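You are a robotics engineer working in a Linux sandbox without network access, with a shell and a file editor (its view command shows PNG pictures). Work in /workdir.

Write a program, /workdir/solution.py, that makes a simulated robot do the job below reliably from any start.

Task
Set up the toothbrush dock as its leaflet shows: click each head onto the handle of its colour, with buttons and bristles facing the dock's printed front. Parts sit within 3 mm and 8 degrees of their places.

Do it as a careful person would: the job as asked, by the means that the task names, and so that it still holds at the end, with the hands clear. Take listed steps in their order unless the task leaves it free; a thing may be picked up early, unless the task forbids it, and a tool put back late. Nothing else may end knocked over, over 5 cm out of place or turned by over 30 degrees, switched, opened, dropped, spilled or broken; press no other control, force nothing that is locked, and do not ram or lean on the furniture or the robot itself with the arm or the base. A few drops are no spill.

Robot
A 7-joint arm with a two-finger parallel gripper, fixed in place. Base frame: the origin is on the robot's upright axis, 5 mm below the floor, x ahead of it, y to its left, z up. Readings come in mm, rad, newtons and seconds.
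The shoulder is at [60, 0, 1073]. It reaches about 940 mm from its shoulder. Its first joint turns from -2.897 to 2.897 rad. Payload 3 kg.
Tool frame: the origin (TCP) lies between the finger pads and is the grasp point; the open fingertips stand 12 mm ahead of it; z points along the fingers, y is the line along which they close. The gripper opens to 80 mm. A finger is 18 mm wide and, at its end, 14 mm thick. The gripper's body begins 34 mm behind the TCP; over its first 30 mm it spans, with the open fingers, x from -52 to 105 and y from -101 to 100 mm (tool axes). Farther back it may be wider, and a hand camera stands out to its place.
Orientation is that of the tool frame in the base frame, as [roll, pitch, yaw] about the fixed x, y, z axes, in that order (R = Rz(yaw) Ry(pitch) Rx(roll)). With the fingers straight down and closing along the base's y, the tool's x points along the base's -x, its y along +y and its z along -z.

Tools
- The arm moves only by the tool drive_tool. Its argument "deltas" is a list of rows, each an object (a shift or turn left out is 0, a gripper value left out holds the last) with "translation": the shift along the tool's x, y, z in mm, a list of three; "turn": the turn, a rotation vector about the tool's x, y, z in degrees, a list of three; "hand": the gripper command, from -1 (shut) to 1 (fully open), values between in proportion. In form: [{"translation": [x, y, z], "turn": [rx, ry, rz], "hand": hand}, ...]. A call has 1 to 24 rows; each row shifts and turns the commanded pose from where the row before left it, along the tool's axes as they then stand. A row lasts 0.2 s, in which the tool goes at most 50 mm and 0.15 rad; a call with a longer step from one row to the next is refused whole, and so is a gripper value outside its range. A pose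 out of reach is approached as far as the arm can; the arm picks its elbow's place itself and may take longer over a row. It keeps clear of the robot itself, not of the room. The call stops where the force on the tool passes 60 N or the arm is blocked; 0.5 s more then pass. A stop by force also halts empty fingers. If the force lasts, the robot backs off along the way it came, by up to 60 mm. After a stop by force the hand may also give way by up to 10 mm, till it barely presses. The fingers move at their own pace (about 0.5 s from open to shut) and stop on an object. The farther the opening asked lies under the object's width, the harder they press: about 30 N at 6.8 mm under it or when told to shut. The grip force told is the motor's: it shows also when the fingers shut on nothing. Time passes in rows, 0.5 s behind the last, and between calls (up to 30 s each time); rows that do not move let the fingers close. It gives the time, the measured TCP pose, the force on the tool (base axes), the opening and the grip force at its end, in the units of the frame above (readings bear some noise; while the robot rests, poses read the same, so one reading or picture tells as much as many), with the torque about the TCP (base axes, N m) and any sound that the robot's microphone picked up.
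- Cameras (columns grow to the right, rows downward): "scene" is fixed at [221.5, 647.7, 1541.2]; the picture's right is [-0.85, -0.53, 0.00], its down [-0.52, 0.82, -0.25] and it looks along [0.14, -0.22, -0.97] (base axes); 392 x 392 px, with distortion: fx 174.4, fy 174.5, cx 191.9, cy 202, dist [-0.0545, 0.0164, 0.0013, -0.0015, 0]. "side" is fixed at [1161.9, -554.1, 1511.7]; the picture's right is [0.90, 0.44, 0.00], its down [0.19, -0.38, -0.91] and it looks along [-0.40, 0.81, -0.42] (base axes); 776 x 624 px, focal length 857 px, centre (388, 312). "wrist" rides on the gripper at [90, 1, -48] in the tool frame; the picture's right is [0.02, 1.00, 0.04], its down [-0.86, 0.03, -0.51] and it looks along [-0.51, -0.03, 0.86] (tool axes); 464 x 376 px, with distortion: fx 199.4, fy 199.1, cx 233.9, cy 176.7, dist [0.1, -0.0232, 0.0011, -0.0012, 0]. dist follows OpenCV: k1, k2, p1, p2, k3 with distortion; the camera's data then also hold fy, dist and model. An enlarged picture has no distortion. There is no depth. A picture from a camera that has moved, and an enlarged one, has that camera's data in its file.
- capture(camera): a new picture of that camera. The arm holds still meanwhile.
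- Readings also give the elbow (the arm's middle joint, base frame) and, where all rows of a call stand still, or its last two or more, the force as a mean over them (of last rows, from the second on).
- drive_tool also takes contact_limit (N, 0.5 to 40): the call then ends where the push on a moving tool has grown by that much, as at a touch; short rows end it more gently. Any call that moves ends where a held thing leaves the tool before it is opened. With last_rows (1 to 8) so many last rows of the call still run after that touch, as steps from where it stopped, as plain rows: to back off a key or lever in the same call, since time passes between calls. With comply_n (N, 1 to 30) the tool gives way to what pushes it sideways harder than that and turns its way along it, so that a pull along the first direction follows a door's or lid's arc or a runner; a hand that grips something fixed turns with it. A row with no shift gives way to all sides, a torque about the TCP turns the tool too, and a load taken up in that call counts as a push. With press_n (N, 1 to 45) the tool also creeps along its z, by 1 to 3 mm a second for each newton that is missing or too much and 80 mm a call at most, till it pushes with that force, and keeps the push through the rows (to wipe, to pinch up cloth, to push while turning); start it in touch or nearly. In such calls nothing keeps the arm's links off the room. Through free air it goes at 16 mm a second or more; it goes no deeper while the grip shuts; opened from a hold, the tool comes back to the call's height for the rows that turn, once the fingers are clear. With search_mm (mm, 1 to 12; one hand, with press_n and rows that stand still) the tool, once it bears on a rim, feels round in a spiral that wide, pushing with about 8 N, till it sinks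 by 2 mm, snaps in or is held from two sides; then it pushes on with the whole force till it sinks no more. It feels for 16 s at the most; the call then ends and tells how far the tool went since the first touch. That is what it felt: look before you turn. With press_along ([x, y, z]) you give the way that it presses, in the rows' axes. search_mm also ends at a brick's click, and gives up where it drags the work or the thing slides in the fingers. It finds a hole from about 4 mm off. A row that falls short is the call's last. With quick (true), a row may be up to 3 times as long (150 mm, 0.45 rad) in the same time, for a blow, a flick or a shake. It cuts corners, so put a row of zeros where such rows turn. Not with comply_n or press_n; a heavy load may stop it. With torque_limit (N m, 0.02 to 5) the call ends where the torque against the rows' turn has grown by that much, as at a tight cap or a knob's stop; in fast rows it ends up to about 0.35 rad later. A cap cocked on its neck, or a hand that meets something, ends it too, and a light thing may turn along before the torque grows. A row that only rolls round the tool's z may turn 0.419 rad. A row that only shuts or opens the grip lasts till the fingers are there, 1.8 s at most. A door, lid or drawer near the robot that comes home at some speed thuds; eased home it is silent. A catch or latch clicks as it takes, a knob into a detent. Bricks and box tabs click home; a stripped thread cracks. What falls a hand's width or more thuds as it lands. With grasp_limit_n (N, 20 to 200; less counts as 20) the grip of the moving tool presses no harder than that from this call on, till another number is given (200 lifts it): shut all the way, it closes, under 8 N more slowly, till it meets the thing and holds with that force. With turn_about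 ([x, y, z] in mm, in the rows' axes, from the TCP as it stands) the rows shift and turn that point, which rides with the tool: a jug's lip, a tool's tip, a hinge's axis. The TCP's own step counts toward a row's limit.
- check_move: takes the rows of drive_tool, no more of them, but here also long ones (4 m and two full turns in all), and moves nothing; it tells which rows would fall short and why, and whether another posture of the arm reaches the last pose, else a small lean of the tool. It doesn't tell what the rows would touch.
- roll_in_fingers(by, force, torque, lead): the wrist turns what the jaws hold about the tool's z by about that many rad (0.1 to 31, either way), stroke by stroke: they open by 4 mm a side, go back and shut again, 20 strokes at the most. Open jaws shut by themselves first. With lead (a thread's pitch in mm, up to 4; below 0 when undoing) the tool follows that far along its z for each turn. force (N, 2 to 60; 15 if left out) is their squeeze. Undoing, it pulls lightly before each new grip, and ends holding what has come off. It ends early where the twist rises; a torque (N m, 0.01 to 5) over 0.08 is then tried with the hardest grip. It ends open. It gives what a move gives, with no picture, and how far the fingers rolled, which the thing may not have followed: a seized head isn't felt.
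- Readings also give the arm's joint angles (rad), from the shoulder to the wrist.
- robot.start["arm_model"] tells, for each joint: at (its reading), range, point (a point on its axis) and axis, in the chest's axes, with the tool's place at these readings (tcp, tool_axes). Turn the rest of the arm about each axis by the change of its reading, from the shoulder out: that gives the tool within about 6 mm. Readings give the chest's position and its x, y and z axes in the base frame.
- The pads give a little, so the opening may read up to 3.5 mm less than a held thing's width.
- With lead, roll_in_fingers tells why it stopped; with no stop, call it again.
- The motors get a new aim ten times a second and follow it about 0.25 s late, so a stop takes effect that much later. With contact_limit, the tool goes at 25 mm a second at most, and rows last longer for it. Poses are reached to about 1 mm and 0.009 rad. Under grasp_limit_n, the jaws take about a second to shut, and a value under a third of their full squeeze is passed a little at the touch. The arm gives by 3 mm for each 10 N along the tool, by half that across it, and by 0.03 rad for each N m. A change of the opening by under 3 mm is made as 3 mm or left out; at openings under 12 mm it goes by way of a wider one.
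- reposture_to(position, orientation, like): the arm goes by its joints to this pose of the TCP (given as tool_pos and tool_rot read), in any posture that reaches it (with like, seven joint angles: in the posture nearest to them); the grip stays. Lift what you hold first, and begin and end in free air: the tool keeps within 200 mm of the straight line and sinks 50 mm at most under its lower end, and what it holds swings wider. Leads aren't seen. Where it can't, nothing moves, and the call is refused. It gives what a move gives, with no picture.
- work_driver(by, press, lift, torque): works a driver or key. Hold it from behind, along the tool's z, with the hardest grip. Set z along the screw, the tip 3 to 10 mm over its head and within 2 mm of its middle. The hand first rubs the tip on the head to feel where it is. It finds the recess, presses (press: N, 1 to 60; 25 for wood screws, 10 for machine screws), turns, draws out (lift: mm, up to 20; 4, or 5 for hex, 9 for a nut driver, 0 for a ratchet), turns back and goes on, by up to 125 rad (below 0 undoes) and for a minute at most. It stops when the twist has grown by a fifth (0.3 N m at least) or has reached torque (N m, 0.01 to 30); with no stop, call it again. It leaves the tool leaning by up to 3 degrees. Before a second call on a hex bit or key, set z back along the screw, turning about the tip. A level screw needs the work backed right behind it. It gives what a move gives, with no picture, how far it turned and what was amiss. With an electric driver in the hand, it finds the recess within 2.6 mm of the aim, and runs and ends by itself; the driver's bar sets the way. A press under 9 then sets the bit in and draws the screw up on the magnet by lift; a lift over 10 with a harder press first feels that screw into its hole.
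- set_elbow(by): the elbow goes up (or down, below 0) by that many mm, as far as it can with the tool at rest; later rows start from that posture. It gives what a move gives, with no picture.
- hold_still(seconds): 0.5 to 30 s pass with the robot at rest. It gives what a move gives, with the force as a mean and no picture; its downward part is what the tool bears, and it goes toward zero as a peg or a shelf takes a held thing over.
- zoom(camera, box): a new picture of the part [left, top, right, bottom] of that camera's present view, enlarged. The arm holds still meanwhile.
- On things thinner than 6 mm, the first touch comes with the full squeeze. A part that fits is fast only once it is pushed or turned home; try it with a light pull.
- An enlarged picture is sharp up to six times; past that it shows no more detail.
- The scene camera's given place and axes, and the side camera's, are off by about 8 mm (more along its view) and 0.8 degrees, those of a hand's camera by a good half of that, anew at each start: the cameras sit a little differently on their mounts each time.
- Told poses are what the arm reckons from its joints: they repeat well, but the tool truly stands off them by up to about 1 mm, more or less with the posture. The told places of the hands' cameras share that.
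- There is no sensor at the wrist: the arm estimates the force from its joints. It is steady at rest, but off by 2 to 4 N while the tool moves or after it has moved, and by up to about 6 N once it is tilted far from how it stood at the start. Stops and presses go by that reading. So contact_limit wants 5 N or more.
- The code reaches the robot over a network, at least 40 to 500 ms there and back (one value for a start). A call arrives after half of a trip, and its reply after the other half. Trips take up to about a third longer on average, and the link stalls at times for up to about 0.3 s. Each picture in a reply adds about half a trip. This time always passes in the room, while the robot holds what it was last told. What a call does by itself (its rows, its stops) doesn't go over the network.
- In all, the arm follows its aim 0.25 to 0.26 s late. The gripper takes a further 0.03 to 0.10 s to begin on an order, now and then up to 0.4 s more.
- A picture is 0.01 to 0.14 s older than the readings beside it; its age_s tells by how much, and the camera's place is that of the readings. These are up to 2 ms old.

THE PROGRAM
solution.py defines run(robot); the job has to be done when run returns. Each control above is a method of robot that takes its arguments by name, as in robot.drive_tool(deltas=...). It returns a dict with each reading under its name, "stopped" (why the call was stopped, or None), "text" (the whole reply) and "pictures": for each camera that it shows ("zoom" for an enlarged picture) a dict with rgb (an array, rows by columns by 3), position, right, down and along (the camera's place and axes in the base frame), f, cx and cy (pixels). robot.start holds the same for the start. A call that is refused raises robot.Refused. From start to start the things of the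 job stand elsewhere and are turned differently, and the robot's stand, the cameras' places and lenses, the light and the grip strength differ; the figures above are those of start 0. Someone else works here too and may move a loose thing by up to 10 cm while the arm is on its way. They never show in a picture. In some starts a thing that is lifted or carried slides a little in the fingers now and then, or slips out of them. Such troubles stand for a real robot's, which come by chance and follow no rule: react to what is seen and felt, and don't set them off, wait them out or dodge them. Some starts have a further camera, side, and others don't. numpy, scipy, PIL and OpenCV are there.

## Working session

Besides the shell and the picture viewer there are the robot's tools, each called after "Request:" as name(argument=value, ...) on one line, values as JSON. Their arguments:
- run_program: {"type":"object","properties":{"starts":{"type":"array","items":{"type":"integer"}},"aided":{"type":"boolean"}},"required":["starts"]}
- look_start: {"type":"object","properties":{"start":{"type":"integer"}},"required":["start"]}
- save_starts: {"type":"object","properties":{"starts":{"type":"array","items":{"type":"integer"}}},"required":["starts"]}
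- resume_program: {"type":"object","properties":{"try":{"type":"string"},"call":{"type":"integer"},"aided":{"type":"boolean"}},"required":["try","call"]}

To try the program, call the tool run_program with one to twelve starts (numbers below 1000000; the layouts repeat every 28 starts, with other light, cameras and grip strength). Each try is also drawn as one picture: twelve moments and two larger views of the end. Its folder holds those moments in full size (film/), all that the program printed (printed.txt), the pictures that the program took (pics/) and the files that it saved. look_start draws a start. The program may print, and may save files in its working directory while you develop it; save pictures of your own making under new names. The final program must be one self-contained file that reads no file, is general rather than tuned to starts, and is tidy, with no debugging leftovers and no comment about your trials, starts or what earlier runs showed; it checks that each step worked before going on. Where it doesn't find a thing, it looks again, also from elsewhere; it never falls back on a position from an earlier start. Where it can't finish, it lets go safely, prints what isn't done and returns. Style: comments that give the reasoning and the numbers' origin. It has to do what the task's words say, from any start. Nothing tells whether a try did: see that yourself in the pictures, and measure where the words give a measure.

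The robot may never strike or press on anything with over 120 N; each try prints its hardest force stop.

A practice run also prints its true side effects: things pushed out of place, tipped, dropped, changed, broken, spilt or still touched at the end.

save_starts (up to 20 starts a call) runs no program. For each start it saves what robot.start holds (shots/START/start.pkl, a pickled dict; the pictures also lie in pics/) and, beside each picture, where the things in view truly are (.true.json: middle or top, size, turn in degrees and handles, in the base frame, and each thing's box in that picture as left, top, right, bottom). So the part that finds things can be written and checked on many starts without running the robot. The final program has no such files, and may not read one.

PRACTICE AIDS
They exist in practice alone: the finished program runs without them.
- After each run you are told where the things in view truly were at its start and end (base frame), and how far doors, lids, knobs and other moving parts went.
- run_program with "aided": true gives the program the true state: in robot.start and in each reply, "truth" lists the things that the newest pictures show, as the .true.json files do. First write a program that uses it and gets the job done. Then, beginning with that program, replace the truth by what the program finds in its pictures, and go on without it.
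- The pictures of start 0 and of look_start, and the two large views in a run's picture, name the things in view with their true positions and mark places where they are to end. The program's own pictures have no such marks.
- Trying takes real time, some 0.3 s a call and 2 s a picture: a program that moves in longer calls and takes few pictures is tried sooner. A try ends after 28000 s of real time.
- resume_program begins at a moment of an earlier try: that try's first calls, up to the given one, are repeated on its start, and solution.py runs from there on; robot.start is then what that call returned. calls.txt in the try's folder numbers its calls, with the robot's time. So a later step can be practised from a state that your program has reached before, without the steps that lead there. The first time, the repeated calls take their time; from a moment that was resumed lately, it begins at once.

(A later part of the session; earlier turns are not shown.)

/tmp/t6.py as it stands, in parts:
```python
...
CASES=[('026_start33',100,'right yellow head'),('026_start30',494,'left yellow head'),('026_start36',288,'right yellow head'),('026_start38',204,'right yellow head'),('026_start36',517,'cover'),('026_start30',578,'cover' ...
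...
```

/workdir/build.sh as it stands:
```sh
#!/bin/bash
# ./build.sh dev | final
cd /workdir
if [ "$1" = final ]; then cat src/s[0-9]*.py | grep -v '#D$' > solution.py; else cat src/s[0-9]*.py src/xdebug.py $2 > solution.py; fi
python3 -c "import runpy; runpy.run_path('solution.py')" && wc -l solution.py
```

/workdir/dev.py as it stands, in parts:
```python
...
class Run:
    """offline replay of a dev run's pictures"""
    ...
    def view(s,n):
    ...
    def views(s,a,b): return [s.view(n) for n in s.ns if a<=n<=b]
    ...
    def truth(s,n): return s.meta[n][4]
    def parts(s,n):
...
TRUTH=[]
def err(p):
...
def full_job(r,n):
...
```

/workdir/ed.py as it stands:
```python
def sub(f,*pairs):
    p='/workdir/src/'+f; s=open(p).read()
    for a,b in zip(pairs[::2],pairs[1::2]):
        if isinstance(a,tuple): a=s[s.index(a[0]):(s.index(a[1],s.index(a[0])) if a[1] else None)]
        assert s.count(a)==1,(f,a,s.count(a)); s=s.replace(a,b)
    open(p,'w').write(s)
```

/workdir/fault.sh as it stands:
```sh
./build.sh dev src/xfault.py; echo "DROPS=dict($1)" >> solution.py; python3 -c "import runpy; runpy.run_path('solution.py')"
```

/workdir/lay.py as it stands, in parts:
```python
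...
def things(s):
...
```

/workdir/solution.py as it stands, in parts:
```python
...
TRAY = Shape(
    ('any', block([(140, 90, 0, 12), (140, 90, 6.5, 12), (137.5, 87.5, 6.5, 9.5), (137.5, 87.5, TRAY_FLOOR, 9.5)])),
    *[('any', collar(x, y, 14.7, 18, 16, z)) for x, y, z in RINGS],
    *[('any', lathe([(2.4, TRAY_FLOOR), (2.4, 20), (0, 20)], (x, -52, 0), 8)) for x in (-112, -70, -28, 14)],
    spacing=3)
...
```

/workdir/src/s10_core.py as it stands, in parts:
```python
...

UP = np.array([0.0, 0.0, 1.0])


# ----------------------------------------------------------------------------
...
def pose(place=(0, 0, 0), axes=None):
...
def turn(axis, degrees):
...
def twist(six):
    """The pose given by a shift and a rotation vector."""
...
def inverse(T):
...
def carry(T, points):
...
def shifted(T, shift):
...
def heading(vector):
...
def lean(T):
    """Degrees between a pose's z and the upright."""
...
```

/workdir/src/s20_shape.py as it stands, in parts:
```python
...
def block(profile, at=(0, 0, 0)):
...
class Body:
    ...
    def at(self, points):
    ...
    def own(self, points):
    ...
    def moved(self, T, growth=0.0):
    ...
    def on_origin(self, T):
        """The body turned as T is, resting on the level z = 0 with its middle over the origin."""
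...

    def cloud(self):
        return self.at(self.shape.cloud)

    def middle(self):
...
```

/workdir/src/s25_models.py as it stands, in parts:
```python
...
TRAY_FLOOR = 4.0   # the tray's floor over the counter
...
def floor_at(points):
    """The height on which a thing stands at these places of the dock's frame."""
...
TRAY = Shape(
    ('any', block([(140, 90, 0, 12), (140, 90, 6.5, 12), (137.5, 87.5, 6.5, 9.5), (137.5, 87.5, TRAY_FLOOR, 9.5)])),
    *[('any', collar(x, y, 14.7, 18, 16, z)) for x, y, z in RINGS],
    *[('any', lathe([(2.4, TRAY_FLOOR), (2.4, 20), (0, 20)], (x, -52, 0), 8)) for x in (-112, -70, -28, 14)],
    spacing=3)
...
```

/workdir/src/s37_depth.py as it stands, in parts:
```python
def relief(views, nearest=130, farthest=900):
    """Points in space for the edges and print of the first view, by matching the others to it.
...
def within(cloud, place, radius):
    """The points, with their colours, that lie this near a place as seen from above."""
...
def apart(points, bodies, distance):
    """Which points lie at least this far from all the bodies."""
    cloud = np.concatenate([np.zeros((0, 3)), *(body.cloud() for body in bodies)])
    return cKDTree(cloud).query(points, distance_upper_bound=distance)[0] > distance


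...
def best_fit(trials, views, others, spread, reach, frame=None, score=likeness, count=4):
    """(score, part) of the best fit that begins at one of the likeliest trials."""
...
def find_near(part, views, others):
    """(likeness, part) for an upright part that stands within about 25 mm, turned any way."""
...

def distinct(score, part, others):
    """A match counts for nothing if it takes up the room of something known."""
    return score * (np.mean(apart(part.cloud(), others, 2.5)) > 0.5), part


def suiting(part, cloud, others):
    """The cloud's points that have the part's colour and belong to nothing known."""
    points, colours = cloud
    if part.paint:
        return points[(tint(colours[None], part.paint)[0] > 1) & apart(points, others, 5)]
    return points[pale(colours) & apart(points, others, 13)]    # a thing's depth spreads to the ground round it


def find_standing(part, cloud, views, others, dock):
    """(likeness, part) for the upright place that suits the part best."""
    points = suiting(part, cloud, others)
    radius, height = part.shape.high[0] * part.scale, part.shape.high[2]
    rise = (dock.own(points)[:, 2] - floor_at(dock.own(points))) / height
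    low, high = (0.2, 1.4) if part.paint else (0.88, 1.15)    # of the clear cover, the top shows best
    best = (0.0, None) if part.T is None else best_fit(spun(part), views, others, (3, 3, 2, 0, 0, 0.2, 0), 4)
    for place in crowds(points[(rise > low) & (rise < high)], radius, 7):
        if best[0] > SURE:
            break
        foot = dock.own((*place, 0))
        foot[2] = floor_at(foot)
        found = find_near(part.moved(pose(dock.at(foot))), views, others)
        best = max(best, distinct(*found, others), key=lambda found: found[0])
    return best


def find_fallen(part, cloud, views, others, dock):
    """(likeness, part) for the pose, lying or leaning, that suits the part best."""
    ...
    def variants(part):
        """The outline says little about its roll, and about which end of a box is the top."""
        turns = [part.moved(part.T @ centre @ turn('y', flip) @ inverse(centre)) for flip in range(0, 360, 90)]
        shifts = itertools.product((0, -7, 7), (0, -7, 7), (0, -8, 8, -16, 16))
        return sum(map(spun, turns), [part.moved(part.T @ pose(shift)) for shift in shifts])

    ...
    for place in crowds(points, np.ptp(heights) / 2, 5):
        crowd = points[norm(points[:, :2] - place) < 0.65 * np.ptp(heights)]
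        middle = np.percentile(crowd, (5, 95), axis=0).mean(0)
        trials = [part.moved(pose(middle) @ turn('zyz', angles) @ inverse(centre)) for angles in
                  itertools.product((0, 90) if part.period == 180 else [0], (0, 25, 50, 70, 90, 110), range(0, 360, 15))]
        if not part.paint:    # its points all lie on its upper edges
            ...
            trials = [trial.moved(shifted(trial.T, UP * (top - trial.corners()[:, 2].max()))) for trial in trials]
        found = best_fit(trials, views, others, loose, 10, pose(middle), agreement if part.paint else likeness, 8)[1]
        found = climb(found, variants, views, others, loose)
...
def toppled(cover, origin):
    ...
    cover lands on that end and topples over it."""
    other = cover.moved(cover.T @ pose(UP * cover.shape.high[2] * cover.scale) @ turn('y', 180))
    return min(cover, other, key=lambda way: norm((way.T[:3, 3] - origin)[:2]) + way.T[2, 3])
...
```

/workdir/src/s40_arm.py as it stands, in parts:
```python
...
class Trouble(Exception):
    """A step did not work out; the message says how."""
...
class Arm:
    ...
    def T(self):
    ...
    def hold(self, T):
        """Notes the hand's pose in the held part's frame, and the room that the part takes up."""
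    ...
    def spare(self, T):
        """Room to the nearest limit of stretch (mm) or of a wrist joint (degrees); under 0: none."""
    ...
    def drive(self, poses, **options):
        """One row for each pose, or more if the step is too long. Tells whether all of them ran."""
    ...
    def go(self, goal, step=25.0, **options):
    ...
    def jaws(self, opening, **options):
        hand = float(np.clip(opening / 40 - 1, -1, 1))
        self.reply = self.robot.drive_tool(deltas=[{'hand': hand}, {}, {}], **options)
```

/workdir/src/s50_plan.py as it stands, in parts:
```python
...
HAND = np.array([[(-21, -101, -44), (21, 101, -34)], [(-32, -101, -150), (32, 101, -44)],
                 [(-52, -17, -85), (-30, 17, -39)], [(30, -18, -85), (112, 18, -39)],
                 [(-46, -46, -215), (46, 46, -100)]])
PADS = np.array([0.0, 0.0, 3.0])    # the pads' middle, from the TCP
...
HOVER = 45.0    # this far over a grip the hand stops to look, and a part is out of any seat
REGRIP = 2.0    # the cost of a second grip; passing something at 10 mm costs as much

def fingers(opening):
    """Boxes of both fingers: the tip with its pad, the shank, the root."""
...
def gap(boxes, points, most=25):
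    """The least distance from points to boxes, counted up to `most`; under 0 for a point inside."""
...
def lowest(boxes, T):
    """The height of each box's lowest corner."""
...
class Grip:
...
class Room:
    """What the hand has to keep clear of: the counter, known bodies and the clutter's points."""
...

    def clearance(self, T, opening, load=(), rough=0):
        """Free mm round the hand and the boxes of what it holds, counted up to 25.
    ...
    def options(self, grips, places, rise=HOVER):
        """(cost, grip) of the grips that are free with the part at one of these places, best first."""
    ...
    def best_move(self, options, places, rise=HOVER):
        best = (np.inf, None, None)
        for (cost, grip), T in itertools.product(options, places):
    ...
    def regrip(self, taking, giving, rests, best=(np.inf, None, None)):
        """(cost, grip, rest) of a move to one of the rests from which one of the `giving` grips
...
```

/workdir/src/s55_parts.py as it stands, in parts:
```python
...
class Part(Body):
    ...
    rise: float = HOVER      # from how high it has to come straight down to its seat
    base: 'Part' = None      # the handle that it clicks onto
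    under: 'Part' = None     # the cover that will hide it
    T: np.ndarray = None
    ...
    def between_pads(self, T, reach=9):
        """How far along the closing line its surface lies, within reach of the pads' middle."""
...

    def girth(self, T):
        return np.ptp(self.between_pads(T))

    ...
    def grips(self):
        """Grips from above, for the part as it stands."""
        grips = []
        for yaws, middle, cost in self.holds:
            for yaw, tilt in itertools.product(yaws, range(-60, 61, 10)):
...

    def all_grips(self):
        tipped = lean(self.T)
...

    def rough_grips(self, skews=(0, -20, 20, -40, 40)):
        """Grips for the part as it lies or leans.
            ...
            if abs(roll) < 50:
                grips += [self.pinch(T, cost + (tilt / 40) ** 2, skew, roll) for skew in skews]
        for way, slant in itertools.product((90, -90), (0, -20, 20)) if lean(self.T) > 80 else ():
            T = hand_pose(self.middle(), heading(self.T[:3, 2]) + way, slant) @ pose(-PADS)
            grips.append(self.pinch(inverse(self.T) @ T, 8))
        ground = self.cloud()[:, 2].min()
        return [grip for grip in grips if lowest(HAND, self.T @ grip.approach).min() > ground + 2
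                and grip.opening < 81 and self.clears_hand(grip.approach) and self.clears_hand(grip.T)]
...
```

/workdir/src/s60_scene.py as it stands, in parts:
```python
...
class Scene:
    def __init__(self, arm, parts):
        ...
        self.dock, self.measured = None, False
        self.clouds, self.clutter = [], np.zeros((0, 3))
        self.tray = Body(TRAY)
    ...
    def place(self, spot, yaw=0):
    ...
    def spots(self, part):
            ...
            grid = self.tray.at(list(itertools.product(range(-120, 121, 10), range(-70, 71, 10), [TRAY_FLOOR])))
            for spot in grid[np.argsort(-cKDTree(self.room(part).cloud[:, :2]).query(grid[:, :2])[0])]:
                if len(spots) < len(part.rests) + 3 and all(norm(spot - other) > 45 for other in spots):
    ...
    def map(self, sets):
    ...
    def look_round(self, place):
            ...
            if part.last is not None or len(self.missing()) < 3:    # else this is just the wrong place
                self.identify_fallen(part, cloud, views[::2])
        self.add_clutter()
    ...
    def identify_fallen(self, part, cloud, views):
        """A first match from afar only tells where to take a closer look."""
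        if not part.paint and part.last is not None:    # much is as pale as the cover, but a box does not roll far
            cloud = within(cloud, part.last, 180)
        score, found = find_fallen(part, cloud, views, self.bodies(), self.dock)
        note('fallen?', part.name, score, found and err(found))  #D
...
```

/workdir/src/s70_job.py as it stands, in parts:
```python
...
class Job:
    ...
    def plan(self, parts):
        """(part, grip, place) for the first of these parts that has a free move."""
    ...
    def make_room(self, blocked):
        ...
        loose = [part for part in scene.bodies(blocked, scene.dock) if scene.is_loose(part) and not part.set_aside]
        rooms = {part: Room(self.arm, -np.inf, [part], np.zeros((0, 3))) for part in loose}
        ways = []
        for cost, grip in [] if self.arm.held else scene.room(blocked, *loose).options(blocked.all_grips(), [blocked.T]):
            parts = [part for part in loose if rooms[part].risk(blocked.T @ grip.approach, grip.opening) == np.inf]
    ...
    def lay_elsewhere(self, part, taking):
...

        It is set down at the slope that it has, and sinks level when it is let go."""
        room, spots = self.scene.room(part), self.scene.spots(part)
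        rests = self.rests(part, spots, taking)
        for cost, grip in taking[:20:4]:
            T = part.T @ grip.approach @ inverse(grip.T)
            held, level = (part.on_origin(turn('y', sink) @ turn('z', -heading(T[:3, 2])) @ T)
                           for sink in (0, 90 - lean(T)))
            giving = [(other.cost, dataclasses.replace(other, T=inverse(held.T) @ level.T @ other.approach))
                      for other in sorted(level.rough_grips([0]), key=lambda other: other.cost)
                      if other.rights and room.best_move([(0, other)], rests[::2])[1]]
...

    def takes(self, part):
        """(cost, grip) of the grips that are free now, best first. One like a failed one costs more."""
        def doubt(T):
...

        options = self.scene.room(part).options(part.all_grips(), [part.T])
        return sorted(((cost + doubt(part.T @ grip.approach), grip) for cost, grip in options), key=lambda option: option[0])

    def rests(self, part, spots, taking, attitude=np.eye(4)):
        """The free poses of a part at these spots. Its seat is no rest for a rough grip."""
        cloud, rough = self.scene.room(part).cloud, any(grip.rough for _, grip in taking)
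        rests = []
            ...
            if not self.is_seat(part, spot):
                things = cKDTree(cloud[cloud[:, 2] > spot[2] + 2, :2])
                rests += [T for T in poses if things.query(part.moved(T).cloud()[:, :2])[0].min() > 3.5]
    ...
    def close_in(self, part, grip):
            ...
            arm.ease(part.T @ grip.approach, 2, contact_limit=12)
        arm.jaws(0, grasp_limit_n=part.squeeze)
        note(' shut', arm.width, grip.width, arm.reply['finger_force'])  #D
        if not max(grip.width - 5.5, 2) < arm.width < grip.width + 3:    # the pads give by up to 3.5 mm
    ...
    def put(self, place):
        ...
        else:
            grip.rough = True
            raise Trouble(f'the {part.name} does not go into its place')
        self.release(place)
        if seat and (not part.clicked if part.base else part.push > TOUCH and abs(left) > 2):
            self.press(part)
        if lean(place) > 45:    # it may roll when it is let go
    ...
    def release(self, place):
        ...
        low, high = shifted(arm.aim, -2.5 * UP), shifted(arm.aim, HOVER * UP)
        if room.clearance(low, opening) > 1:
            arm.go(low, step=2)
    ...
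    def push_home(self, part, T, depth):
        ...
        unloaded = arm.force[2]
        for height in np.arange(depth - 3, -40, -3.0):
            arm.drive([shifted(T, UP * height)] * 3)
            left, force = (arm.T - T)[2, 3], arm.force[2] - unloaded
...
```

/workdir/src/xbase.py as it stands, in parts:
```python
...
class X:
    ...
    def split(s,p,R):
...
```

View /workdir/v/a.png

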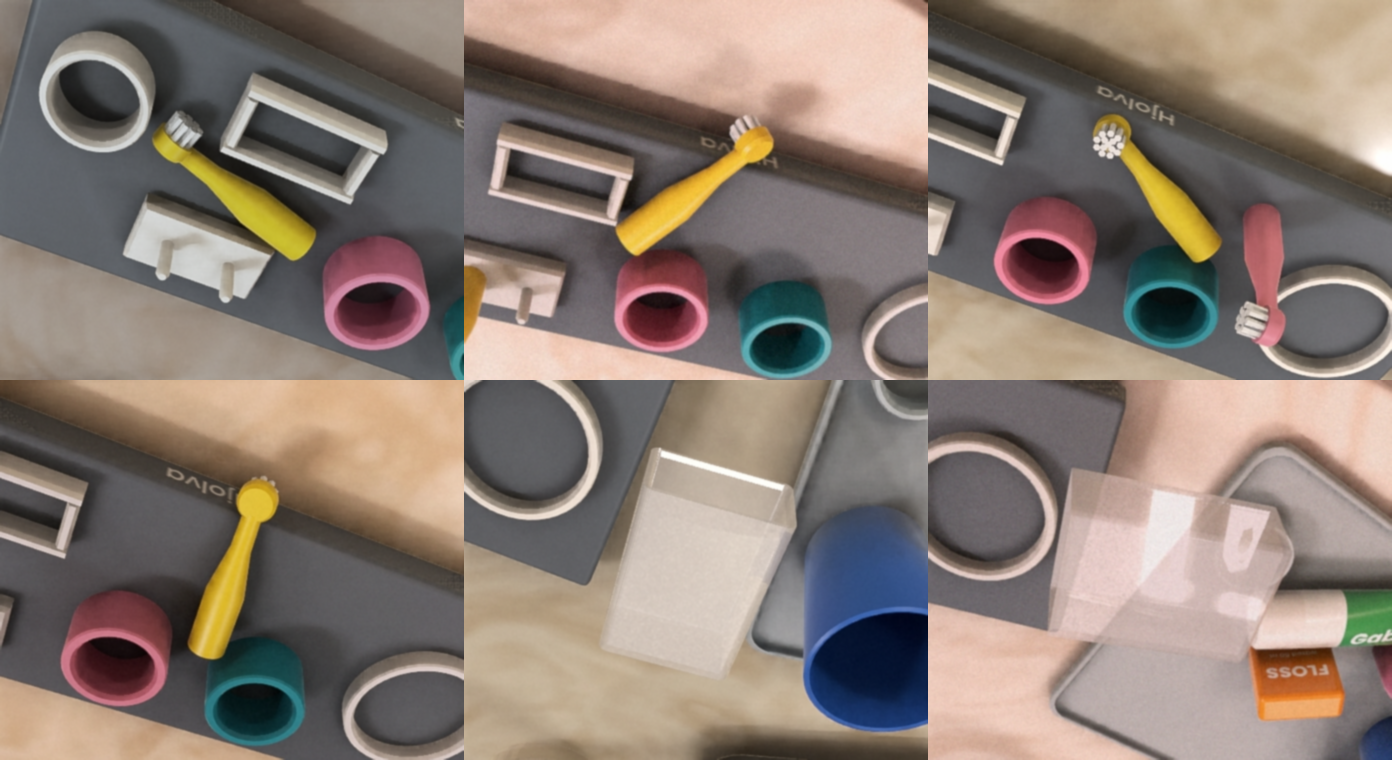

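```bash
cd /workdir && python3 - <<'E'
exec(open('ed.py').read())
sub('s25_models.py',
"    ('any', block([(140, 90, 0, 12), (140, 90, 6.5, 12), (137.5, 87.5, 6.5, 9.5), (137.5, 87.5, TRAY_FLOOR, 9.5)])),\n",
"    ('any', block([(140, 90, 0, 12), (140, 90, 6.5, 12), (137.5, 87.5, 6.5, 9.5),\n                   (137.5, 87.5, TRAY_FLOOR, 9.5), (0.1, 0.1, TRAY_FLOOR, 0.1)])),\n")
sub('s55_parts.py',
("    def all_grips(self):","    def rough_grips("),
'''    def all_grips(self, things):
        """things: the points of all else that is known."""
        tipped = lean(self.T)
        return (self.grips if tipped < 25 else []) + (self.rough_grips(things) if tipped > 8 else [])

    def pinch(self, T, things, cost, skew=0, roll=0):
        """The rough grip at T, or so far over it that the closing fingertips pass over all else.

        The pads will swing the part round by `skew` degrees and roll it by `roll`. None if they
        would not reach 2 mm past its widest place."""
        up, pads = self.T[2, :3], pose(carry(T, PADS))
        swing = pads @ twist([0, 0, 0, *np.radians(skew) * up]) @ inverse(pads)
        widest = self.girth(turn('z', roll) @ T, 7)
        least = max(self.cloud()[:, 2].min() + 2.3 - lowest(fingers(0), self.T @ T).min(), 0)
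        for lift in least + np.array([0, 0.7, 1.5, 2.5, 4, 6, 9, 12, 15, 18]):
            approach, shut = (way @ shifted(T, up * lift) for way in (swing, turn('z', roll)))
            if self.girth(shut, 7) < widest - 0.6:
                break
            loose, tight = self.between_pads(approach, 13), self.between_pads(shut)
            approach, shut = (P @ pose((0, (y.min() + y.max()) / 2, 0)) for P, y in ((approach, loose), (shut, tight)))
            width, opening = np.ptp(tight), np.ptp(loose) + 5
            swept = np.concatenate([fingers(stage) for stage in np.linspace(width, opening, 3)])
            if gap(swept, carry(inverse(self.T @ approach), things), 3) > 2.1:
                return Grip(approach, shut, width, opening, cost + abs(skew) / 8 + abs(roll) / 15 + lift / 4, rough=True)
        return None

''',
"    def girth(self, T):\n        return np.ptp(self.between_pads(T))","    def girth(self, T, reach=9):\n        return np.ptp(self.between_pads(T, reach))",
"def rough_grips(self, skews=","def rough_grips(self, things, skews=",
"        grips = []\n        for (yaws, height, cost), way","        grips, things = [], things[~apart(things, [self], 60)]\n        for (yaws, height, cost), way",
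"self.pinch(T, cost + (tilt","self.pinch(T, things, cost + (tilt",
"self.pinch(inverse(self.T) @ T, 8)","self.pinch(inverse(self.T) @ T, things, 8)",
"[grip for grip in grips if lowest(HAND","[grip for grip in grips if grip and lowest(HAND")
sub('s70_job.py',
"        ways = []\n        for cost, grip in [] if self.arm.held else scene.room(blocked, *loose).options(blocked.all_grips(), [blocked.T]):",
"        ways, bare = [], scene.room(blocked, *loose)\n        for cost, grip in [] if self.arm.held else bare.options(blocked.all_grips(bare.cloud), [blocked.T]):",
"        options = self.scene.room(part).options(part.all_grips(), [part.T])\n        return sorted(((cost + doubt(part.T @ grip.approach), grip) for cost, grip in options), key=lambda option: option[0])",
"        room = self.scene.room(part)\n        options = [(cost + doubt(part.T @ grip.approach), grip)\n                   for cost, grip in room.options(part.all_grips(room.cloud), [part.T])]\n        return sorted(options, key=lambda option: option[0])",
"level.rough_grips([0])","level.rough_grips(NOTHING, [0])",
"Room(self.arm, -np.inf, [part], np.zeros((0, 3)))","Room(self.arm, -np.inf, [part], NOTHING)",
"        It is set down at the slope that it has, and sinks level when it is let go.\"\"\"",
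"        It is set down at the slope that it has, and sinks level when it is let go. If it is\n        upside down, it is first tipped past its balance.\"\"\"",
"        for cost, grip in taking[:20:4]:\n            T = part.T @ grip.approach @ inverse(grip.T)\n",
"        for (cost, grip), tip in itertools.product(taking[:20:4], (50, -50) if lean(part.T) > 150 else [0]):\n            T = part.T @ grip.approach @ turn('y', tip) @ inverse(grip.T)\n",
"            grip.rough = True\n            raise Trouble(f'the {part.name} does not go",
"""            grip.rough = True
            if not part.paint and part.last is not None and left > 50:    # the cover's closed end has met the heads
                grip.approach = self.expected = part.upending() @ grip.T
                arm.hold(self.expected)
            raise Trouble(f'the {part.name} does not go""",
"        for height in np.arange(depth - 3, -40, -3.0):\n            arm.drive([shifted(T, UP * height)] * 3)",
"""        deepest = -39
        if not depth:    # bare fingertips would meet a flat top far too hard
            ground = part.moved(T @ inverse(arm.grip.T)).cloud()[:, 2].min()
            deepest = max(ground + 1.5 - lowest(fingers(arm.grip.opening), T).min(), -18)
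        for height in [*np.arange(depth - 3, deepest, -3.0), deepest]:
            arm.drive([shifted(T, UP * height)] * 3)""",
"if room.clearance(low, opening) > 1:","if room.clearance(low, opening) > 3:")
sub('s10_core.py',"UP = np.array([0.0, 0.0, 1.0])\n","UP = np.array([0.0, 0.0, 1.0])\nNOTHING = np.zeros((0, 3))    # an empty cloud of points\n")
sub('s20_shape.py',"    def cloud(self):",'''    def upending(self):
        """The half turn, in its own frame, that swaps its foot and its top."""
        return pose(UP * self.shape.high[2] * self.scale) @ turn('y', 180)

    def cloud(self):''')
sub('s40_arm.py',"{}, {}], **options)\n","""{}, {}], **options)
        if self.reply['stopped']:
            self.aim = self.T
        if self.width < min(opening, 80) - 4:    # a change of under 3 mm may be left out
            raise Trouble('the fingers did not open')
""")
sub('s37_depth.py',"np.zeros((0, 3)), *(body","NOTHING, *(body",
"cover.T @ pose(UP * cover.shape.high[2] * cover.scale) @ turn('y', 180))","cover.T @ cover.upending())",
("def distinct(","def suiting("),
'''def unsunk(part, dock):
    """The part, raised if it lies deeper inside the counter or the dock than a rough match may."""
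    points = dock.own(part.cloud()[::7])
    return part.moved(shifted(part.T, UP * max(np.percentile(floor_at(points) - points[:, 2], 93) - 6, 0)))


def plausible(score, part, others, dock):
    """A match counts for nothing if it takes up the room of something else."""
    free = np.mean(apart(part.cloud(), others, 2.5)) > 0.5 and (unsunk(part, dock).T - part.T)[2, 3] < 3
    return score * free, part


''',
"        found = find_near(part.moved(pose(dock.at(foot))), views, others)\n        best = max(best, distinct(*found, others)",
"        found = find_near(part.moved(pose(dock.at(foot))), views, others)\n        best = max(best, plausible(*found, others, dock)",
"distinct(*found, others)","plausible(*found, others, dock)",
"        return sum(map(spun, turns), [part.moved(part.T @ pose(shift)) for shift in shifts])",
"        trials = sum(map(spun, turns), [part.moved(part.T @ pose(shift)) for shift in shifts])\n        return [unsunk(trial, dock) for trial in trials]",
"        found = best_fit(trials, views, others, loose, 10,","        trials = [unsunk(trial, dock) for trial in trials]\n        found = best_fit(trials, views, others, loose, 10,")
sub('s60_scene.py',"[], np.zeros((0, 3))","[], NOTHING",
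"            for spot in grid[np.argsort(-cKDTree(self.room(part).cloud[:, :2]).query(grid[:, :2])[0])]:",
"            for spot in grid[np.argsort(-self.room(part).plan_view(grid[0, 2]).query(grid[:, :2])[0])]:",
"                self.identify_fallen(part, cloud, views[::2])",
"                # Much else is as pale as the cover, so it is sought in a smaller patch at a time.\n                self.identify_fallen(part, cloud if part.paint else within(cloud, place, 180), views[::2])",
("        if not part.paint and part.last is not None:    # much is","        score, found = find_fallen(part, cloud"),"")
sub('s50_plan.py',"    def clearance(self",'''    def plan_view(self, level):
        """A search tree of all that is known to stand higher than this level, seen from above."""
        return cKDTree(self.cloud[self.cloud[:, 2] > level + 2, :2])

    def clearance(self''')
sub('s70_job.py',"        cloud, rough = self.scene.room(part).cloud, any(","        room, rough = self.scene.room(part), any(",
"things = cKDTree(cloud[cloud[:, 2] > spot[2] + 2, :2])","things = room.plan_view(spot[2])")
E
cat > /tmp/t7.py <<'E'
__name__='x'; exec(open('/tmp/t6.py').read())
for name,n,pn in CASES[:5]+[('026_start38',127,'right yellow head'),('026_start38',274,'left yellow head'),('025_start32',963,'toothpaste tube'),('025_start32',287,'left yellow head'),('025_start32',207,'left yellow head'),('026_start33',163,'left yellow head'),('026_start30',99,'right yellow head'),('026_start30',326,'right yellow head'),('025_start32',1524,'cup'),('025_start29',1008,'teal handle')]:
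    r=Run(name); j=full_job(r,n); p=j.P[pn]; t=time.time()
    room=j.scene.room(p); G=p.all_grips(room.cloud); t1=time.time()-t
    print(name,pn,len(G),len(j.takes(p)),round(t1,1),end=' ')
    try: j.plan([p])
    except Trouble as e: print(e)
E
python3 /tmp/t7.py | cut -c1-170
```

```text
Traceback (most recent call last):
  File "/tmp/t7.py", line 1, in <module>
    __name__='x'; exec(open('/tmp/t6.py').read())
                  ~~~~^^^^^^^^^^^^^^^^^^^^^^^^^^^
  File "<string>", line 1, in <module>
  File "<string>", line 3, in <module>
  File "/workdir/src/s55_parts.py", line 1, in <module>
    @dataclasses.dataclass(eq=False)
     ~~~~~~~~~~~~~~~~~~~~~^^^^^^^^^^
AttributeError: 'NoneType' object has no attribute '__dict__'. Did you mean: '__dir__'?
```

```bash
cd /workdir && python3 - <<'E'
exec(open('ed.py').read())
sub('s55_parts.py',"base: 'Part' = None      #","base: Body = None        #","under: 'Part' = None     #","under: Body = None       #")
E
python3 /tmp/t7.py | cut -c1-170
```

```text
026_start33 right yellow head 5 1 1.0 plan right yellow head 1 44.63 [-180.0 -120.0 -13.3 -3.0 61.9] [-16.4 -1.7 27.0] 89.97
026_start30 left yellow head 6 2 1.4 plan left yellow head 1 44.47 [-90.0 63.0 -0.0 10.2 56.3] [11.0 -18.6 37.2] 96.99
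026_start36 right yellow head 46 14 0.9 plan right yellow head 1 23.94 [-180.0 -78.7 -7.5 -2.7 54.9] [-17.5 -35.0 20.0] 0.00
026_start38 right yellow head 5 5 1.3 plan right yellow head 1 22.85 [90.0 -79.9 0.0 8.6 60.6] [-17.5 -35.0 20.0] 0.00
026_start36 cover 28 3 1.1 plan cover 1 30.20 [90.0 73.7 -0.0 -15.0 64.0] [-112.0 -40.7 44.9] 90.73
026_start38 right yellow head 95 2 0.8 plan right yellow head 1 45.83 [-90.0 -102.8 -0.0 -8.3 9.7] [-17.5 -68.2 26.8] 87.76
026_start38 left yellow head 38 4 0.8 plan left yellow head 1 24.36 [-180.0 52.8 6.7 -3.0 62.1] [-62.0 -34.0 20.0] 0.00
025_start32 toothpaste tube 8 1 1.1 plan toothpaste tube 1 inf None None None
room cup 87 [0.0 0.0 0.0 0.0 67.0] [-355.4 -57.4 4.0]
025_start32 left yellow head 53 1 0.6 plan left yellow head 1 48.84 [-170.0 90.0 4.0 0.7 9.4] [-16.4 -68.2 27.0] 90.00
025_start32 left yellow head 31 0 0.7 plan left yellow head 1 inf None None None
room teal head 33 [-90.0 0.0 0.0 0.0 61.8] [-302.8 -55.6 4.0]
026_start33 left yellow head 126 22 0.7 plan left yellow head 1 41.58 [121.0 113.4 2.8 -4.7 7.1] [-16.9 -65.9 49.5] 113.37
026_start30 right yellow head 67 0 0.4 plan right yellow head 1 inf None None None
room cup 8 [30.0 10.0 0.0 0.0 62.4] [-358.2 82.8 3.9]
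026_start30 right yellow head 116 66 1.0 plan right yellow head 1 34.25 [-53.0 94.5 0.0 0.0 8.8] [7.2 -29.1 67.3] 128.53
025_start32 cup 47 0 0.1 plan cup 1 inf None None None
there is no free way to move the cup
025_start29 teal handle 98 3 0.6 plan teal handle 1 27.12 [-117.0 -90.9 0.0 -0.0 51.8] [-17.5 -35.0 20.0] 0.00
```

```bash
cd /workdir && python3 - <<'E'
exec(open('ed.py').read())
sub('s70_job.py',
("        It is set down at the slope that it has","    def takes("),
'''        It is held as nearly level as the hand allows, and sinks the rest when it is let go."""
        room, spots = self.scene.room(part), self.scene.spots(part)
        rests, ways = self.rests(part, spots, taking), []
        for (cost, grip), tip in itertools.product(taking[:20:1 + min(len(taking) // 6, 3)], (0, -25, 25, -50, 50)):
            T = part.T @ grip.approach @ turn('y', tip) @ inverse(grip.T)
            if abs(lean(T) - 90) < min(abs(lean(part.T) - 90) + 5, 55):
                ways.append((cost + abs(lean(T) - 90) / 8, grip, T))
        for cost, grip, T in sorted(ways, key=lambda way: way[0]):
            held, level = (part.on_origin(turn('y', sink) @ turn('z', -heading(T[:3, 2])) @ T)
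                           for sink in (0, 90 - lean(T)))
            giving = [(other.cost, dataclasses.replace(other, T=inverse(held.T) @ level.T @ other.approach))
                      for other in sorted(level.rough_grips(NOTHING, [0]), key=lambda other: other.cost)
                      if other.rights and room.best_move([(0, other)], rests[::2])[1]]
            move = room.regrip([(cost, grip)], giving, self.rests(part, spots, taking, held.T))
            if move[1]:
                return move
        return NO_MOVE

''')
s=open('src/s50_plan.py').read().replace("(np.inf, None, None)","NO_MOVE").replace("REGRIP = 2.0","NO_MOVE = (np.inf, None, None)    # a move is (cost, grip, place)\nREGRIP = 2.0"); open('src/s50_plan.py','w').write(s)
E
python3 /tmp/t7.py | cut -c1-170 | grep -E "start33|start30 right"; sed -n '/^342 plan/,/^359/p' runs/026_start38/log.txt | cut -c1-150
cat > /tmp/t8.py <<'E'
exec(open('/workdir/dev.py').read())
r=Run('025_start32'); j=full_job(r,1524); p=j.P['cup']; room=j.scene.room(p); G=p.all_grips(room.cloud)
print(sorted([(float(round(room.clearance(p.T@g.approach,g.opening),1)),round(j.arm.spare(p.T@g.approach))) for g in G])[::-1][:12]); room.clutter=NOTHING
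print(sorted([(float(round(room.clearance(p.T@g.approach,g.opening),1)),round(j.arm.spare(p.T@g.approach))) for g in G])[::-1][:12], r.dock.own(p.middle()))
E
python3 /tmp/t8.py; cat /tmp/b3.py
```

```text
026_start33 right yellow head 5 1 0.8 plan right yellow head 1 44.64 [-180.0 -120.0 -13.3 -3.0 61.9] [-16.4 -1.7 27.0] 89.97
026_start33 left yellow head 126 22 0.7 plan left yellow head 1 44.50 [121.0 113.4 2.8 -4.7 7.1] [-16.9 -65.9 49.5] 113.37
026_start30 right yellow head 67 0 0.4 plan right yellow head 1 inf None None None
026_start30 right yellow head 116 66 0.9 plan right yellow head 1 39.07 [-53.0 94.5 0.0 0.0 8.8] [7.2 -29.1 67.3] 128.53
342 plan left yellow head 1 19.36 [-180.0 -72.8 -5.9 -3.0 61.7] [-62.0 -34.0 20.0] 0.00
347  see [-0.2 -0.1 -0.3 0.0 0.1 -0.6] 0.91 err -0.1 -0.1 0.1 yaw -1 tilt 90/90
350  see [-0.1 0.1 0.3 -0.0 -0.1 -1.0] 0.82 err 0.1 -0.3 0.3 yaw -1 tilt 90/90
353  shut 12.90 13.38 23.60
354 !! stopped in row 4: the held thing left the tool; the commanded pose is now the measured one []
354 TROUBLE a move ended early (stopped in row 4: the held thing left the tool; the commanded pose is now the measured one)
355 !! None ['heard: thud, thud']
359 MOVED yellow brush head 921.79 [463.0 440.0 819.0] [206.0 104.0 0.0] 77.00 94 tcp [518.6 537.0 1066.4]
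[(-1.6, 19), (-1.6, 16), (-1.8, -51), (-1.9, 3), (-2.0, -96), (-2.4, 29), (-2.4, 29), (-2.8, -23), (-2.8, -23), (-3.0, -61), (-3.0, -61), (-5.0, -31)]
[(25.0, 3), (25.0, 3), (25.0, -31), (25.0, -31), (25.0, -31), (25.0, -31), (24.2, 16), (24.2, -8), (24.2, -21), (24.2, -31), (24.2, -31), (23.7, -9)] [-266.09  102.44   26.14]
exec(open('/workdir/dev.py').read())
for f in sorted(glob.glob('/workdir/bench/019_start68*.pkl'))[1:]:
    b=pickle.load(open(f,'rb')); r=Run(b['run']); TRUTH=r.truth(b['g'][0]); P=r.parts(b['g'][0]); p=P['cover']; O=[r.dock]+[x for x in P.values() if x.T is not None]
    far=[r.view(n) for n in b['g'][::2]]; k=norm((b['P']-r.dock.at((-337,132,0)))[:,:2])<200; t=time.time()
    s,g=find_fallen(p,(b['P'][k],b['C'][k]),far,O,r.dock); print(f[-7:],k.sum(),round(s,2),g and err(g),g and g.T[:3,2],round(time.time()-t))
```

```bash
cd /workdir && python3 - <<'E'
exec(open('ed.py').read())
sub('s70_job.py',"        arm.jaws(0, grasp_limit_n=part.squeeze)\n","        # Pinched hard by the very tips, a light part can shoot out.\n        arm.jaws(0, grasp_limit_n=min(part.squeeze, 30) if grip.rough else part.squeeze)\n")
E
cat > /tmp/t9.py <<'E'
exec(open('/workdir/dev.py').read())
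C=[('026_start30',533,578),('026_start36',494,517),('025_start29',381,404),('025_start29',448,473),('025_start29',527,545),('025_start32',707,730)]
for name,a,b in C[int(sys.argv[1])::2]:
    r=Run(name); g=[n for n in r.ns if n>=a]; L=[int(l.split()[0]) for l in open(r.dir+'/log.txt') if 'fallen? ' in l and int(l.split()[0])>=a][0]
    g=[n for n in r.ns if n<=L][-5:]; V=[r.view(n) for n in g]; TRUTH=r.truth(g[0]); cloud=relief(V)
    P=r.parts(b); p=P['cover']; p.T=None; O=[r.dock]+[x for x in P.values() if x.T is not None]; c=np.array([t['centre'] for t in TRUTH if t['name']=='clear brush cover'][0])
    t=time.time(); s,f=find_fallen(p,within(cloud,c,180),V[::2],O,r.dock); print(name,a,round(s,2),f and err(f),round(time.time()-t))
    W=[r.view(n) for n in r.ns if n<=b][-4:]+V[:1]
    s,f=find_fallen(p,within(cloud,c,81),W,O,r.dock); print('    ',round(s,2),f and err(f),round(time.time()-t))
E
python3 /tmp/t9.py 0 > /tmp/o0 & python3 /tmp/t9.py 1 > /tmp/o1; wait; cat /tmp/o0 /tmp/o1
```

```text
026_start30 533 0.58 err 4.8 6.7 -15.2 yaw -8 tilt 71/93 44
     0.86 err 1.3 -0.7 -0.4 yaw -0 tilt 87/93 59
025_start29 381 0.57 err 0.1 4.5 -6.4 yaw 0 tilt 94/86 27
     0.86 err -0.4 0.2 -1.3 yaw -0 tilt 94/86 39
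025_start29 527 0.81 err -0.9 -0.5 -0.1 yaw 53 tilt 91/90 8
     0.89 err -0.3 0.3 -1.1 yaw 87 tilt 90/90 25
026_start36 494 0.7 err 0.4 0.0 -3.3 yaw 1 tilt 89/90 30
     0.92 err -0.1 -0.2 -1.6 yaw 0 tilt 89/90 46
025_start29 448 0.47 err -143.9 -80.8 -13.3 yaw -0 tilt 68/88 29
     0.48 err 25.7 -20.5 -2.8 yaw 4 tilt 88/88 67
025_start32 707 0.75 err 0.7 -0.7 -0.6 yaw -88 tilt 90/90 28
     0.88 err 0.2 -0.5 -0.2 yaw 57 tilt 91/90 42
```

```bash
cd /workdir && bash fault.sh "head=2,cover=2,tube=-1,box=-1,cup=-1,handle=-1"; tail -1 solution.py
```

```text
2063 solution.py
DROPS=dict(head=2,cover=2,tube=-1,box=-1,cup=-1,handle=-1)
```

Request:
run_program(starts=[56,59,62,63], aided=true)

```text
start 56: the program ran to its end; ended at 1290 s after 591 calls; force stops 0; side effects: none; picture: runs/027_start56/film.png
truly, at the start (base frame, mm): toothbrush dock middle [547.0, 575.0, 848.0], turned -23.0 degrees; teal toothbrush handle middle [221.0, 792.0, 900.0], turned 99.0 degrees; pink toothbrush handle middle [167.0, 825.0, 900.0], turned -94.0 degrees; yellow brush head middle [121.0, 747.0, 862.0], turned 176.0 degrees; yellow brush head middle [138.0, 694.0, 862.0], turned 27.0 degrees; clear brush cover middle [287.0, 740.0, 870.0], turned 31.0 degrees; floss box middle [260.0, 645.0, 851.0], turned -146.0 degrees; toothpaste tube middle [304.0, 629.0, 885.0], turned -149.0 degrees; rinse cup middle [356.0, 718.0, 865.0], turned -54.0 degrees; teal brush head middle [193.0, 669.0, 862.0], turned -119.0 degrees; pink brush head middle [189.0, 705.0, 862.0], turned -80.0 degrees
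truly, at the end (base frame, mm): toothbrush dock middle [546.0, 572.0, 848.0], turned -24.0 degrees; teal toothbrush handle middle [221.0, 792.0, 900.0], turned 99.0 degrees; pink toothbrush handle middle [167.0, 825.0, 900.0], turned -94.0 degrees; yellow brush head middle [635.0, 557.0, 886.0], turned -25.0 degrees; yellow brush head middle [166.0, 726.0, 837.0], turned -42.0 degrees; clear brush cover middle [550.0, 710.0, 858.0], turned 42.0 degrees; floss box middle [475.0, 567.0, 867.0], turned -114.0 degrees; toothpaste tube middle [149.0, 764.0, 885.0], turned 36.0 degrees; rinse cup middle [356.0, 718.0, 865.0], turned -54.0 degrees; teal brush head middle [193.0, 669.0, 862.0], turned -119.0 degrees; pink brush head middle [189.0, 705.0, 862.0], turned -80.0 degrees; printer power key middle [646.0, 678.0, 869.0], slid to -0.0 (shut 0.0, open 2.0); next name key middle [680.0, 678.0, 869.0], slid to -0.0 (shut 0.0, open 2.0); print key middle [714.0, 677.0, 869.0], slid to -0.0 (shut 0.0, open 2.0); label printer middle [699.0, 733.0, 847.0], turned -1.0 degrees; tumbler middle [497.0, 785.0, 875.0], turned -45.0 degrees
truly, parts that move: printer power key slides from 0 (shut) to 2 (open) mm: -0 at the start, -0 to -0 on the way, -0 at the end; next name key slides from 0 (shut) to 2 (open) mm: -0 at the start, -0 to -0 on the way, -0 at the end; print key slides from 0 (shut) to 2 (open) mm: -0 at the start, -0 to -0 on the way, -0 at the end; left drawer slides from 0 (shut) to 340 (open) mm: 53.8 at the start, 53.8 to 53.8 on the way, 53.8 at the end; scale tare button slides from 0 (shut) to 2 (open) mm: -0 at the start, -0 to -0 on the way, -0 at the end; tape cover turns from 0 (shut) to 115 (open) degrees: -0 at the start, -0 to -0 on the way, -0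 at the end
Not done: the left yellow head has not been seen in its place.
Not done: the cover has not been seen in its place.
Not done: the toothpaste tube has not been seen in its place.
Not done: the floss box has not been seen in its place.
Not done: the cup has not been seen in its place.
Not done: the teal handle has not been seen in its place.
Not done: the pink handle has not been seen in its place.
Not done: the teal head has not been seen in its place.
Not done: the pink head has not been seen in its place.

start 59: the program ran to its end; ended at 1589 s after 636 calls; force stops 0; side effects: none; picture: runs/027_start59/film.png
truly, at the start (base frame, mm): toothbrush dock middle [648.0, 204.0, 839.0], turned -43.0 degrees; teal toothbrush handle middle [443.0, 534.0, 892.0], turned 34.0 degrees; pink toothbrush handle middle [395.0, 574.0, 892.0], turned -77.0 degrees; yellow brush head middle [337.0, 490.0, 853.0], turned 154.0 degrees; yellow brush head middle [388.0, 434.0, 853.0], turned -77.0 degrees; clear brush cover middle [472.0, 487.0, 861.0], turned -173.0 degrees; floss box middle [460.0, 406.0, 842.0], turned -140.0 degrees; toothpaste tube middle [502.0, 359.0, 876.0], turned -130.0 degrees; rinse cup middle [549.0, 431.0, 856.0], turned 4.0 degrees; teal brush head middle [360.0, 460.0, 853.0], turned 27.0 degrees; pink brush head middle [427.0, 427.0, 853.0], turned -122.0 degrees; toothbrush tray middle [445.0, 468.0, 826.0], turned -40.0 degrees
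truly, at the end (base frame, mm): toothbrush dock middle [648.0, 204.0, 839.0], turned -43.0 degrees; teal toothbrush handle middle [443.0, 534.0, 892.0], turned 34.0 degrees; pink toothbrush handle middle [395.0, 574.0, 892.0], turned -77.0 degrees; yellow brush head middle [597.0, 206.0, 843.0], turned 71.0 degrees; yellow brush head middle [380.0, 489.0, 827.0], turned -97.0 degrees; clear brush cover middle [467.0, 309.0, 839.0], turned 71.0 degrees; floss box middle [559.0, 433.0, 842.0], turned -73.0 degrees; toothpaste tube middle [464.0, 396.0, 832.0], turned -97.0 degrees; rinse cup middle [360.0, 522.0, 856.0], turned -73.0 degrees; teal brush head middle [360.0, 460.0, 853.0], turned 26.0 degrees; pink brush head middle [526.0, 474.0, 853.0], turned -74.0 degrees; toothbrush tray middle [445.0, 468.0, 826.0], turned -40.0 degrees; scale tare button middle [572.0, 534.0, 835.0], slid to -0.0 (shut 0.0, open 2.0); left drawer middle [586.0, 305.0, 670.0], slid to 0.0 (shut 0.0, open 340.0); tumbler middle [687.0, 485.0, 862.0], turned -91.0 degrees; teaspoon middle [757.0, 420.0, 824.0], turned 79.0 degrees
truly, parts that move: print key slides from 0 (shut) to 2 (open) mm: -0 at the start, -0 to -0 on the way, -0 at the end; next name key slides from 0 (shut) to 2 (open) mm: -0 at the start, -0 to -0 on the way, -0 at the end; printer power key slides from 0 (shut) to 2 (open) mm: -0 at the start, -0 to -0 on the way, -0 at the end; left drawer slides from 0 (shut) to 340 (open) mm: 0 at the start, 0 to 0 on the way, 0 at the end; scale tare button slides from 0 (shut) to 2 (open) mm: -0 at the start, -0 to -0 on the way, -0 at the end; thermometer key slides from 0 (shut) to 1 (open) mm: -0 at the start, -0 to -0 on the way, -0 at the end; tape cover turns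 from 0 (shut) to 115 (open) degrees: -0 at the start, -0 to -0 on the way, -0 at the end; soap dispenser pump slides from 0 (shut) to 13 (open) mm: -0 at the start, -0 to -0 on the way, -0 at the end
EXC       ~~~~~~~~~~~~~~^^^^^^^^^^^^
  File "solution.py", line 1240, in all_grips
    tipped = lean(self.T)
  File "solution.py", line 67, in lean
    return np.degrees(np.arccos(np.clip(T[2, 2], -1, 1)))
                                        ~^^^^^^
TypeError: 'NoneType' object is not subscriptable

start 62: the program ran to its end; ended at 1484 s after 666 calls; force stops 0; side effects: dock spare was dropped, not set down; picture: runs/027_start62/film.png
truly, at the start (base frame, mm): toothbrush dock middle [500.0, 417.0, 847.0], turned -38.0 degrees; teal toothbrush handle middle [215.0, 687.0, 898.0], turned 15.0 degrees; pink toothbrush handle middle [167.0, 723.0, 898.0], turned -104.0 degrees; yellow brush head middle [123.0, 649.0, 861.0], turned 152.0 degrees; yellow brush head middle [144.0, 595.0, 861.0], turned -94.0 degrees; clear brush cover middle [263.0, 650.0, 868.0], turned 140.0 degrees; floss box middle [228.0, 552.0, 850.0], turned -111.0 degrees; toothpaste tube middle [278.0, 520.0, 882.0], turned 19.0 degrees; rinse cup middle [311.0, 585.0, 863.0], turned 171.0 degrees; teal brush head middle [213.0, 585.0, 861.0], turned -134.0 degrees; pink brush head middle [151.0, 624.0, 861.0], turned 16.0 degrees; toothbrush tray middle [219.0, 623.0, 834.0], turned -38.0 degrees
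truly, at the end (base frame, mm): toothbrush dock middle [498.0, 413.0, 847.0], turned -40.0 degrees; teal toothbrush handle middle [218.0, 693.0, 898.0], turned 13.0 degrees; pink toothbrush handle middle [172.0, 731.0, 898.0], turned -105.0 degrees; yellow brush head middle [240.0, 610.0, 861.0], turned -116.0 degrees; yellow brush head middle [533.0, 402.0, 851.0], turned 168.0 degrees; clear brush cover middle [764.0, 494.0, 841.0], turned 104.0 degrees; floss box middle [227.0, 557.0, 850.0], turned -113.0 degrees; toothpaste tube middle [276.0, 525.0, 882.0], turned 18.0 degrees; rinse cup middle [311.0, 587.0, 863.0], turned 170.0 degrees; teal brush head middle [213.0, 591.0, 861.0], turned -136.0 degrees; pink brush head middle [152.0, 631.0, 861.0], turned 15.0 degrees; print key middle [665.0, 559.0, 869.0], slid to -0.0 (shut 0.0, open 2.0); next name key middle [645.0, 587.0, 869.0], slid to -0.0 (shut 0.0, open 2.0); printer power key middle [626.0, 615.0, 869.0], slid to -0.0 (shut 0.0, open 2.0); tumbler middle [480.0, 679.0, 874.0], turned -61.0 degrees; label printer middle [702.0, 604.0, 847.0], turned -56.0 degrees
truly, parts that move: print key slides from 0 (shut) to 2 (open) mm: -0 at the start, -0 to -0 on the way, -0 at the end; next name key slides from 0 (shut) to 2 (open) mm: -0 at the start, -0 to -0 on the way, -0 at the end; printer power key slides from 0 (shut) to 2 (open) mm: -0 at the start, -0 to -0 on the way, -0 at the end; left drawer slides from 0 (shut) to 340 (open) mm: 0 at the start, 0 to 0 on the way, 0 at the end; scale tare button slides from 0 (shut) to 2 (open) mm: -0 at the start, -0 to -0 on the way, -0 at the end; tape cover turns from 0 (shut) to 115 (open) degrees: -0 at the start, -0 to -0 on the way, -0 at the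 end; soap dispenser pump slides from 0 (shut) to 13 (open) mm: -0 at the start, -0 to -0 on the way, -0 at the end
Not done: the right yellow head has not been seen in its place.
Not done: the left yellow head has not been seen in its place.
Not done: the cover has not been seen in its place.
Not done: the toothpaste tube has not been seen in its place.
Not done: the floss box has not been seen in its place.
Not done: the cup has not been seen in its place.
Not done: the teal handle has not been seen in its place.
Not done: the pink handle has not been seen in its place.
Not done: the teal head has not been seen in its place.
Not done: the pink head has not been seen in its place.

start 63: the program ran to its end; ended at 1205 s after 583 calls; force stops 0; side effects: none; picture: runs/027_start63/film.png
truly, at the start (base frame, mm): toothbrush dock middle [638.0, 204.0, 838.0], turned -58.0 degrees; teal toothbrush handle middle [447.0, 512.0, 887.0], turned 14.0 degrees; pink toothbrush handle middle [415.0, 561.0, 887.0], turned -82.0 degrees; yellow brush head middle [377.0, 412.0, 851.0], turned -149.0 degrees; yellow brush head middle [335.0, 482.0, 851.0], turned 6.0 degrees; clear brush cover middle [470.0, 454.0, 858.0], turned -47.0 degrees; floss box middle [439.0, 375.0, 841.0], turned 178.0 degrees; toothpaste tube middle [452.0, 340.0, 872.0], turned -8.0 degrees; rinse cup middle [524.0, 403.0, 854.0], turned 74.0 degrees; teal brush head middle [360.0, 507.0, 851.0], turned 126.0 degrees; pink brush head middle [358.0, 448.0, 851.0], turned -87.0 degrees; toothbrush tray middle [431.0, 453.0, 826.0], turned -57.0 degrees; scale tare button middle [543.0, 543.0, 835.0], slid to -0.0 (shut 0.0, open 2.0); tumbler middle [692.0, 500.0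, 863.0], turned -26.0 degrees
truly, at the end (base frame, mm): toothbrush dock middle [637.0, 203.0, 838.0], turned -58.0 degrees; teal toothbrush handle middle [580.0, 236.0, 902.0], turned 45.0 degrees; pink toothbrush handle middle [415.0, 561.0, 887.0], turned -82.0 degrees; yellow brush head middle [485.0, 456.0, 851.0], turned 31.0 degrees; yellow brush head middle [669.0, 135.0, 842.0], turned -143.0 degrees; clear brush cover middle [718.0, 213.0, 844.0], turned 131.0 degrees; floss box middle [439.0, 375.0, 841.0], turned 178.0 degrees; toothpaste tube middle [452.0, 341.0, 872.0], turned -8.0 degrees; rinse cup middle [429.0, 421.0, 854.0], turned 129.0 degrees; teal brush head middle [360.0, 507.0, 851.0], turned 126.0 degrees; pink brush head middle [358.0, 448.0, 851.0], turned -87.0 degrees; print key middle [799.0, 247.0, 861.0], slid to -0.0 (shut 0.0, open 2.0); next name key middle [797.0, 281.0, 861.0], slid to -0.0 (shut 0.0, open 2.0); printer power key middle [795.0, 315.0, 861.0], slid to -0.0 (shut 0.0, open 2.0); label printer middle [854.0, 266.0, 838.0], turned -87.0 degrees; tape cover middle [896.0, 287.0, 860.0], turned to -0.0 degrees (shut 0.0, open 115.0)
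truly, parts that move: scale tare button slides from 0 (shut) to 2 (open) mm: -0 at the start, -0 to -0 on the way, -0 at the end; next name key slides from 0 (shut) to 2 (open) mm: -0 at the start, -0 to -0 on the way, -0 at the end; print key slides from 0 (shut) to 2 (open) mm: -0 at the start, -0 to -0 on the way, -0 at the end; printer power key slides from 0 (shut) to 2 (open) mm: -0 at the start, -0 to -0 on the way, -0 at the end; left drawer slides from 0 (shut) to 340 (open) mm: 0 at the start, 0 to 0 on the way, 0 at the end; tape cover turns from 0 (shut) to 115 (open) degrees: -0 at the start, -0 to -0 on the way, -0 at the end; thermometer key slides from 0 (shut) to 2 (open) mm: -0 at the start, -0 to -0 on the way, -0 at the end
Not done: the right yellow head has not been seen in its place.
Not done: the left yellow head has not been seen in its place.
Not done: the cover has not been seen in its place.
Not done: the toothpaste tube has not been seen in its place.
Not done: the floss box has not been seen in its place.
Not done: the cup has not been seen in its place.
Not done: the teal handle has not been seen in its place.
Not done: the pink handle has not been seen in its place.
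Not done: the teal head has not been seen in its place.
Not done: the pink head has not been seen in its place.
```

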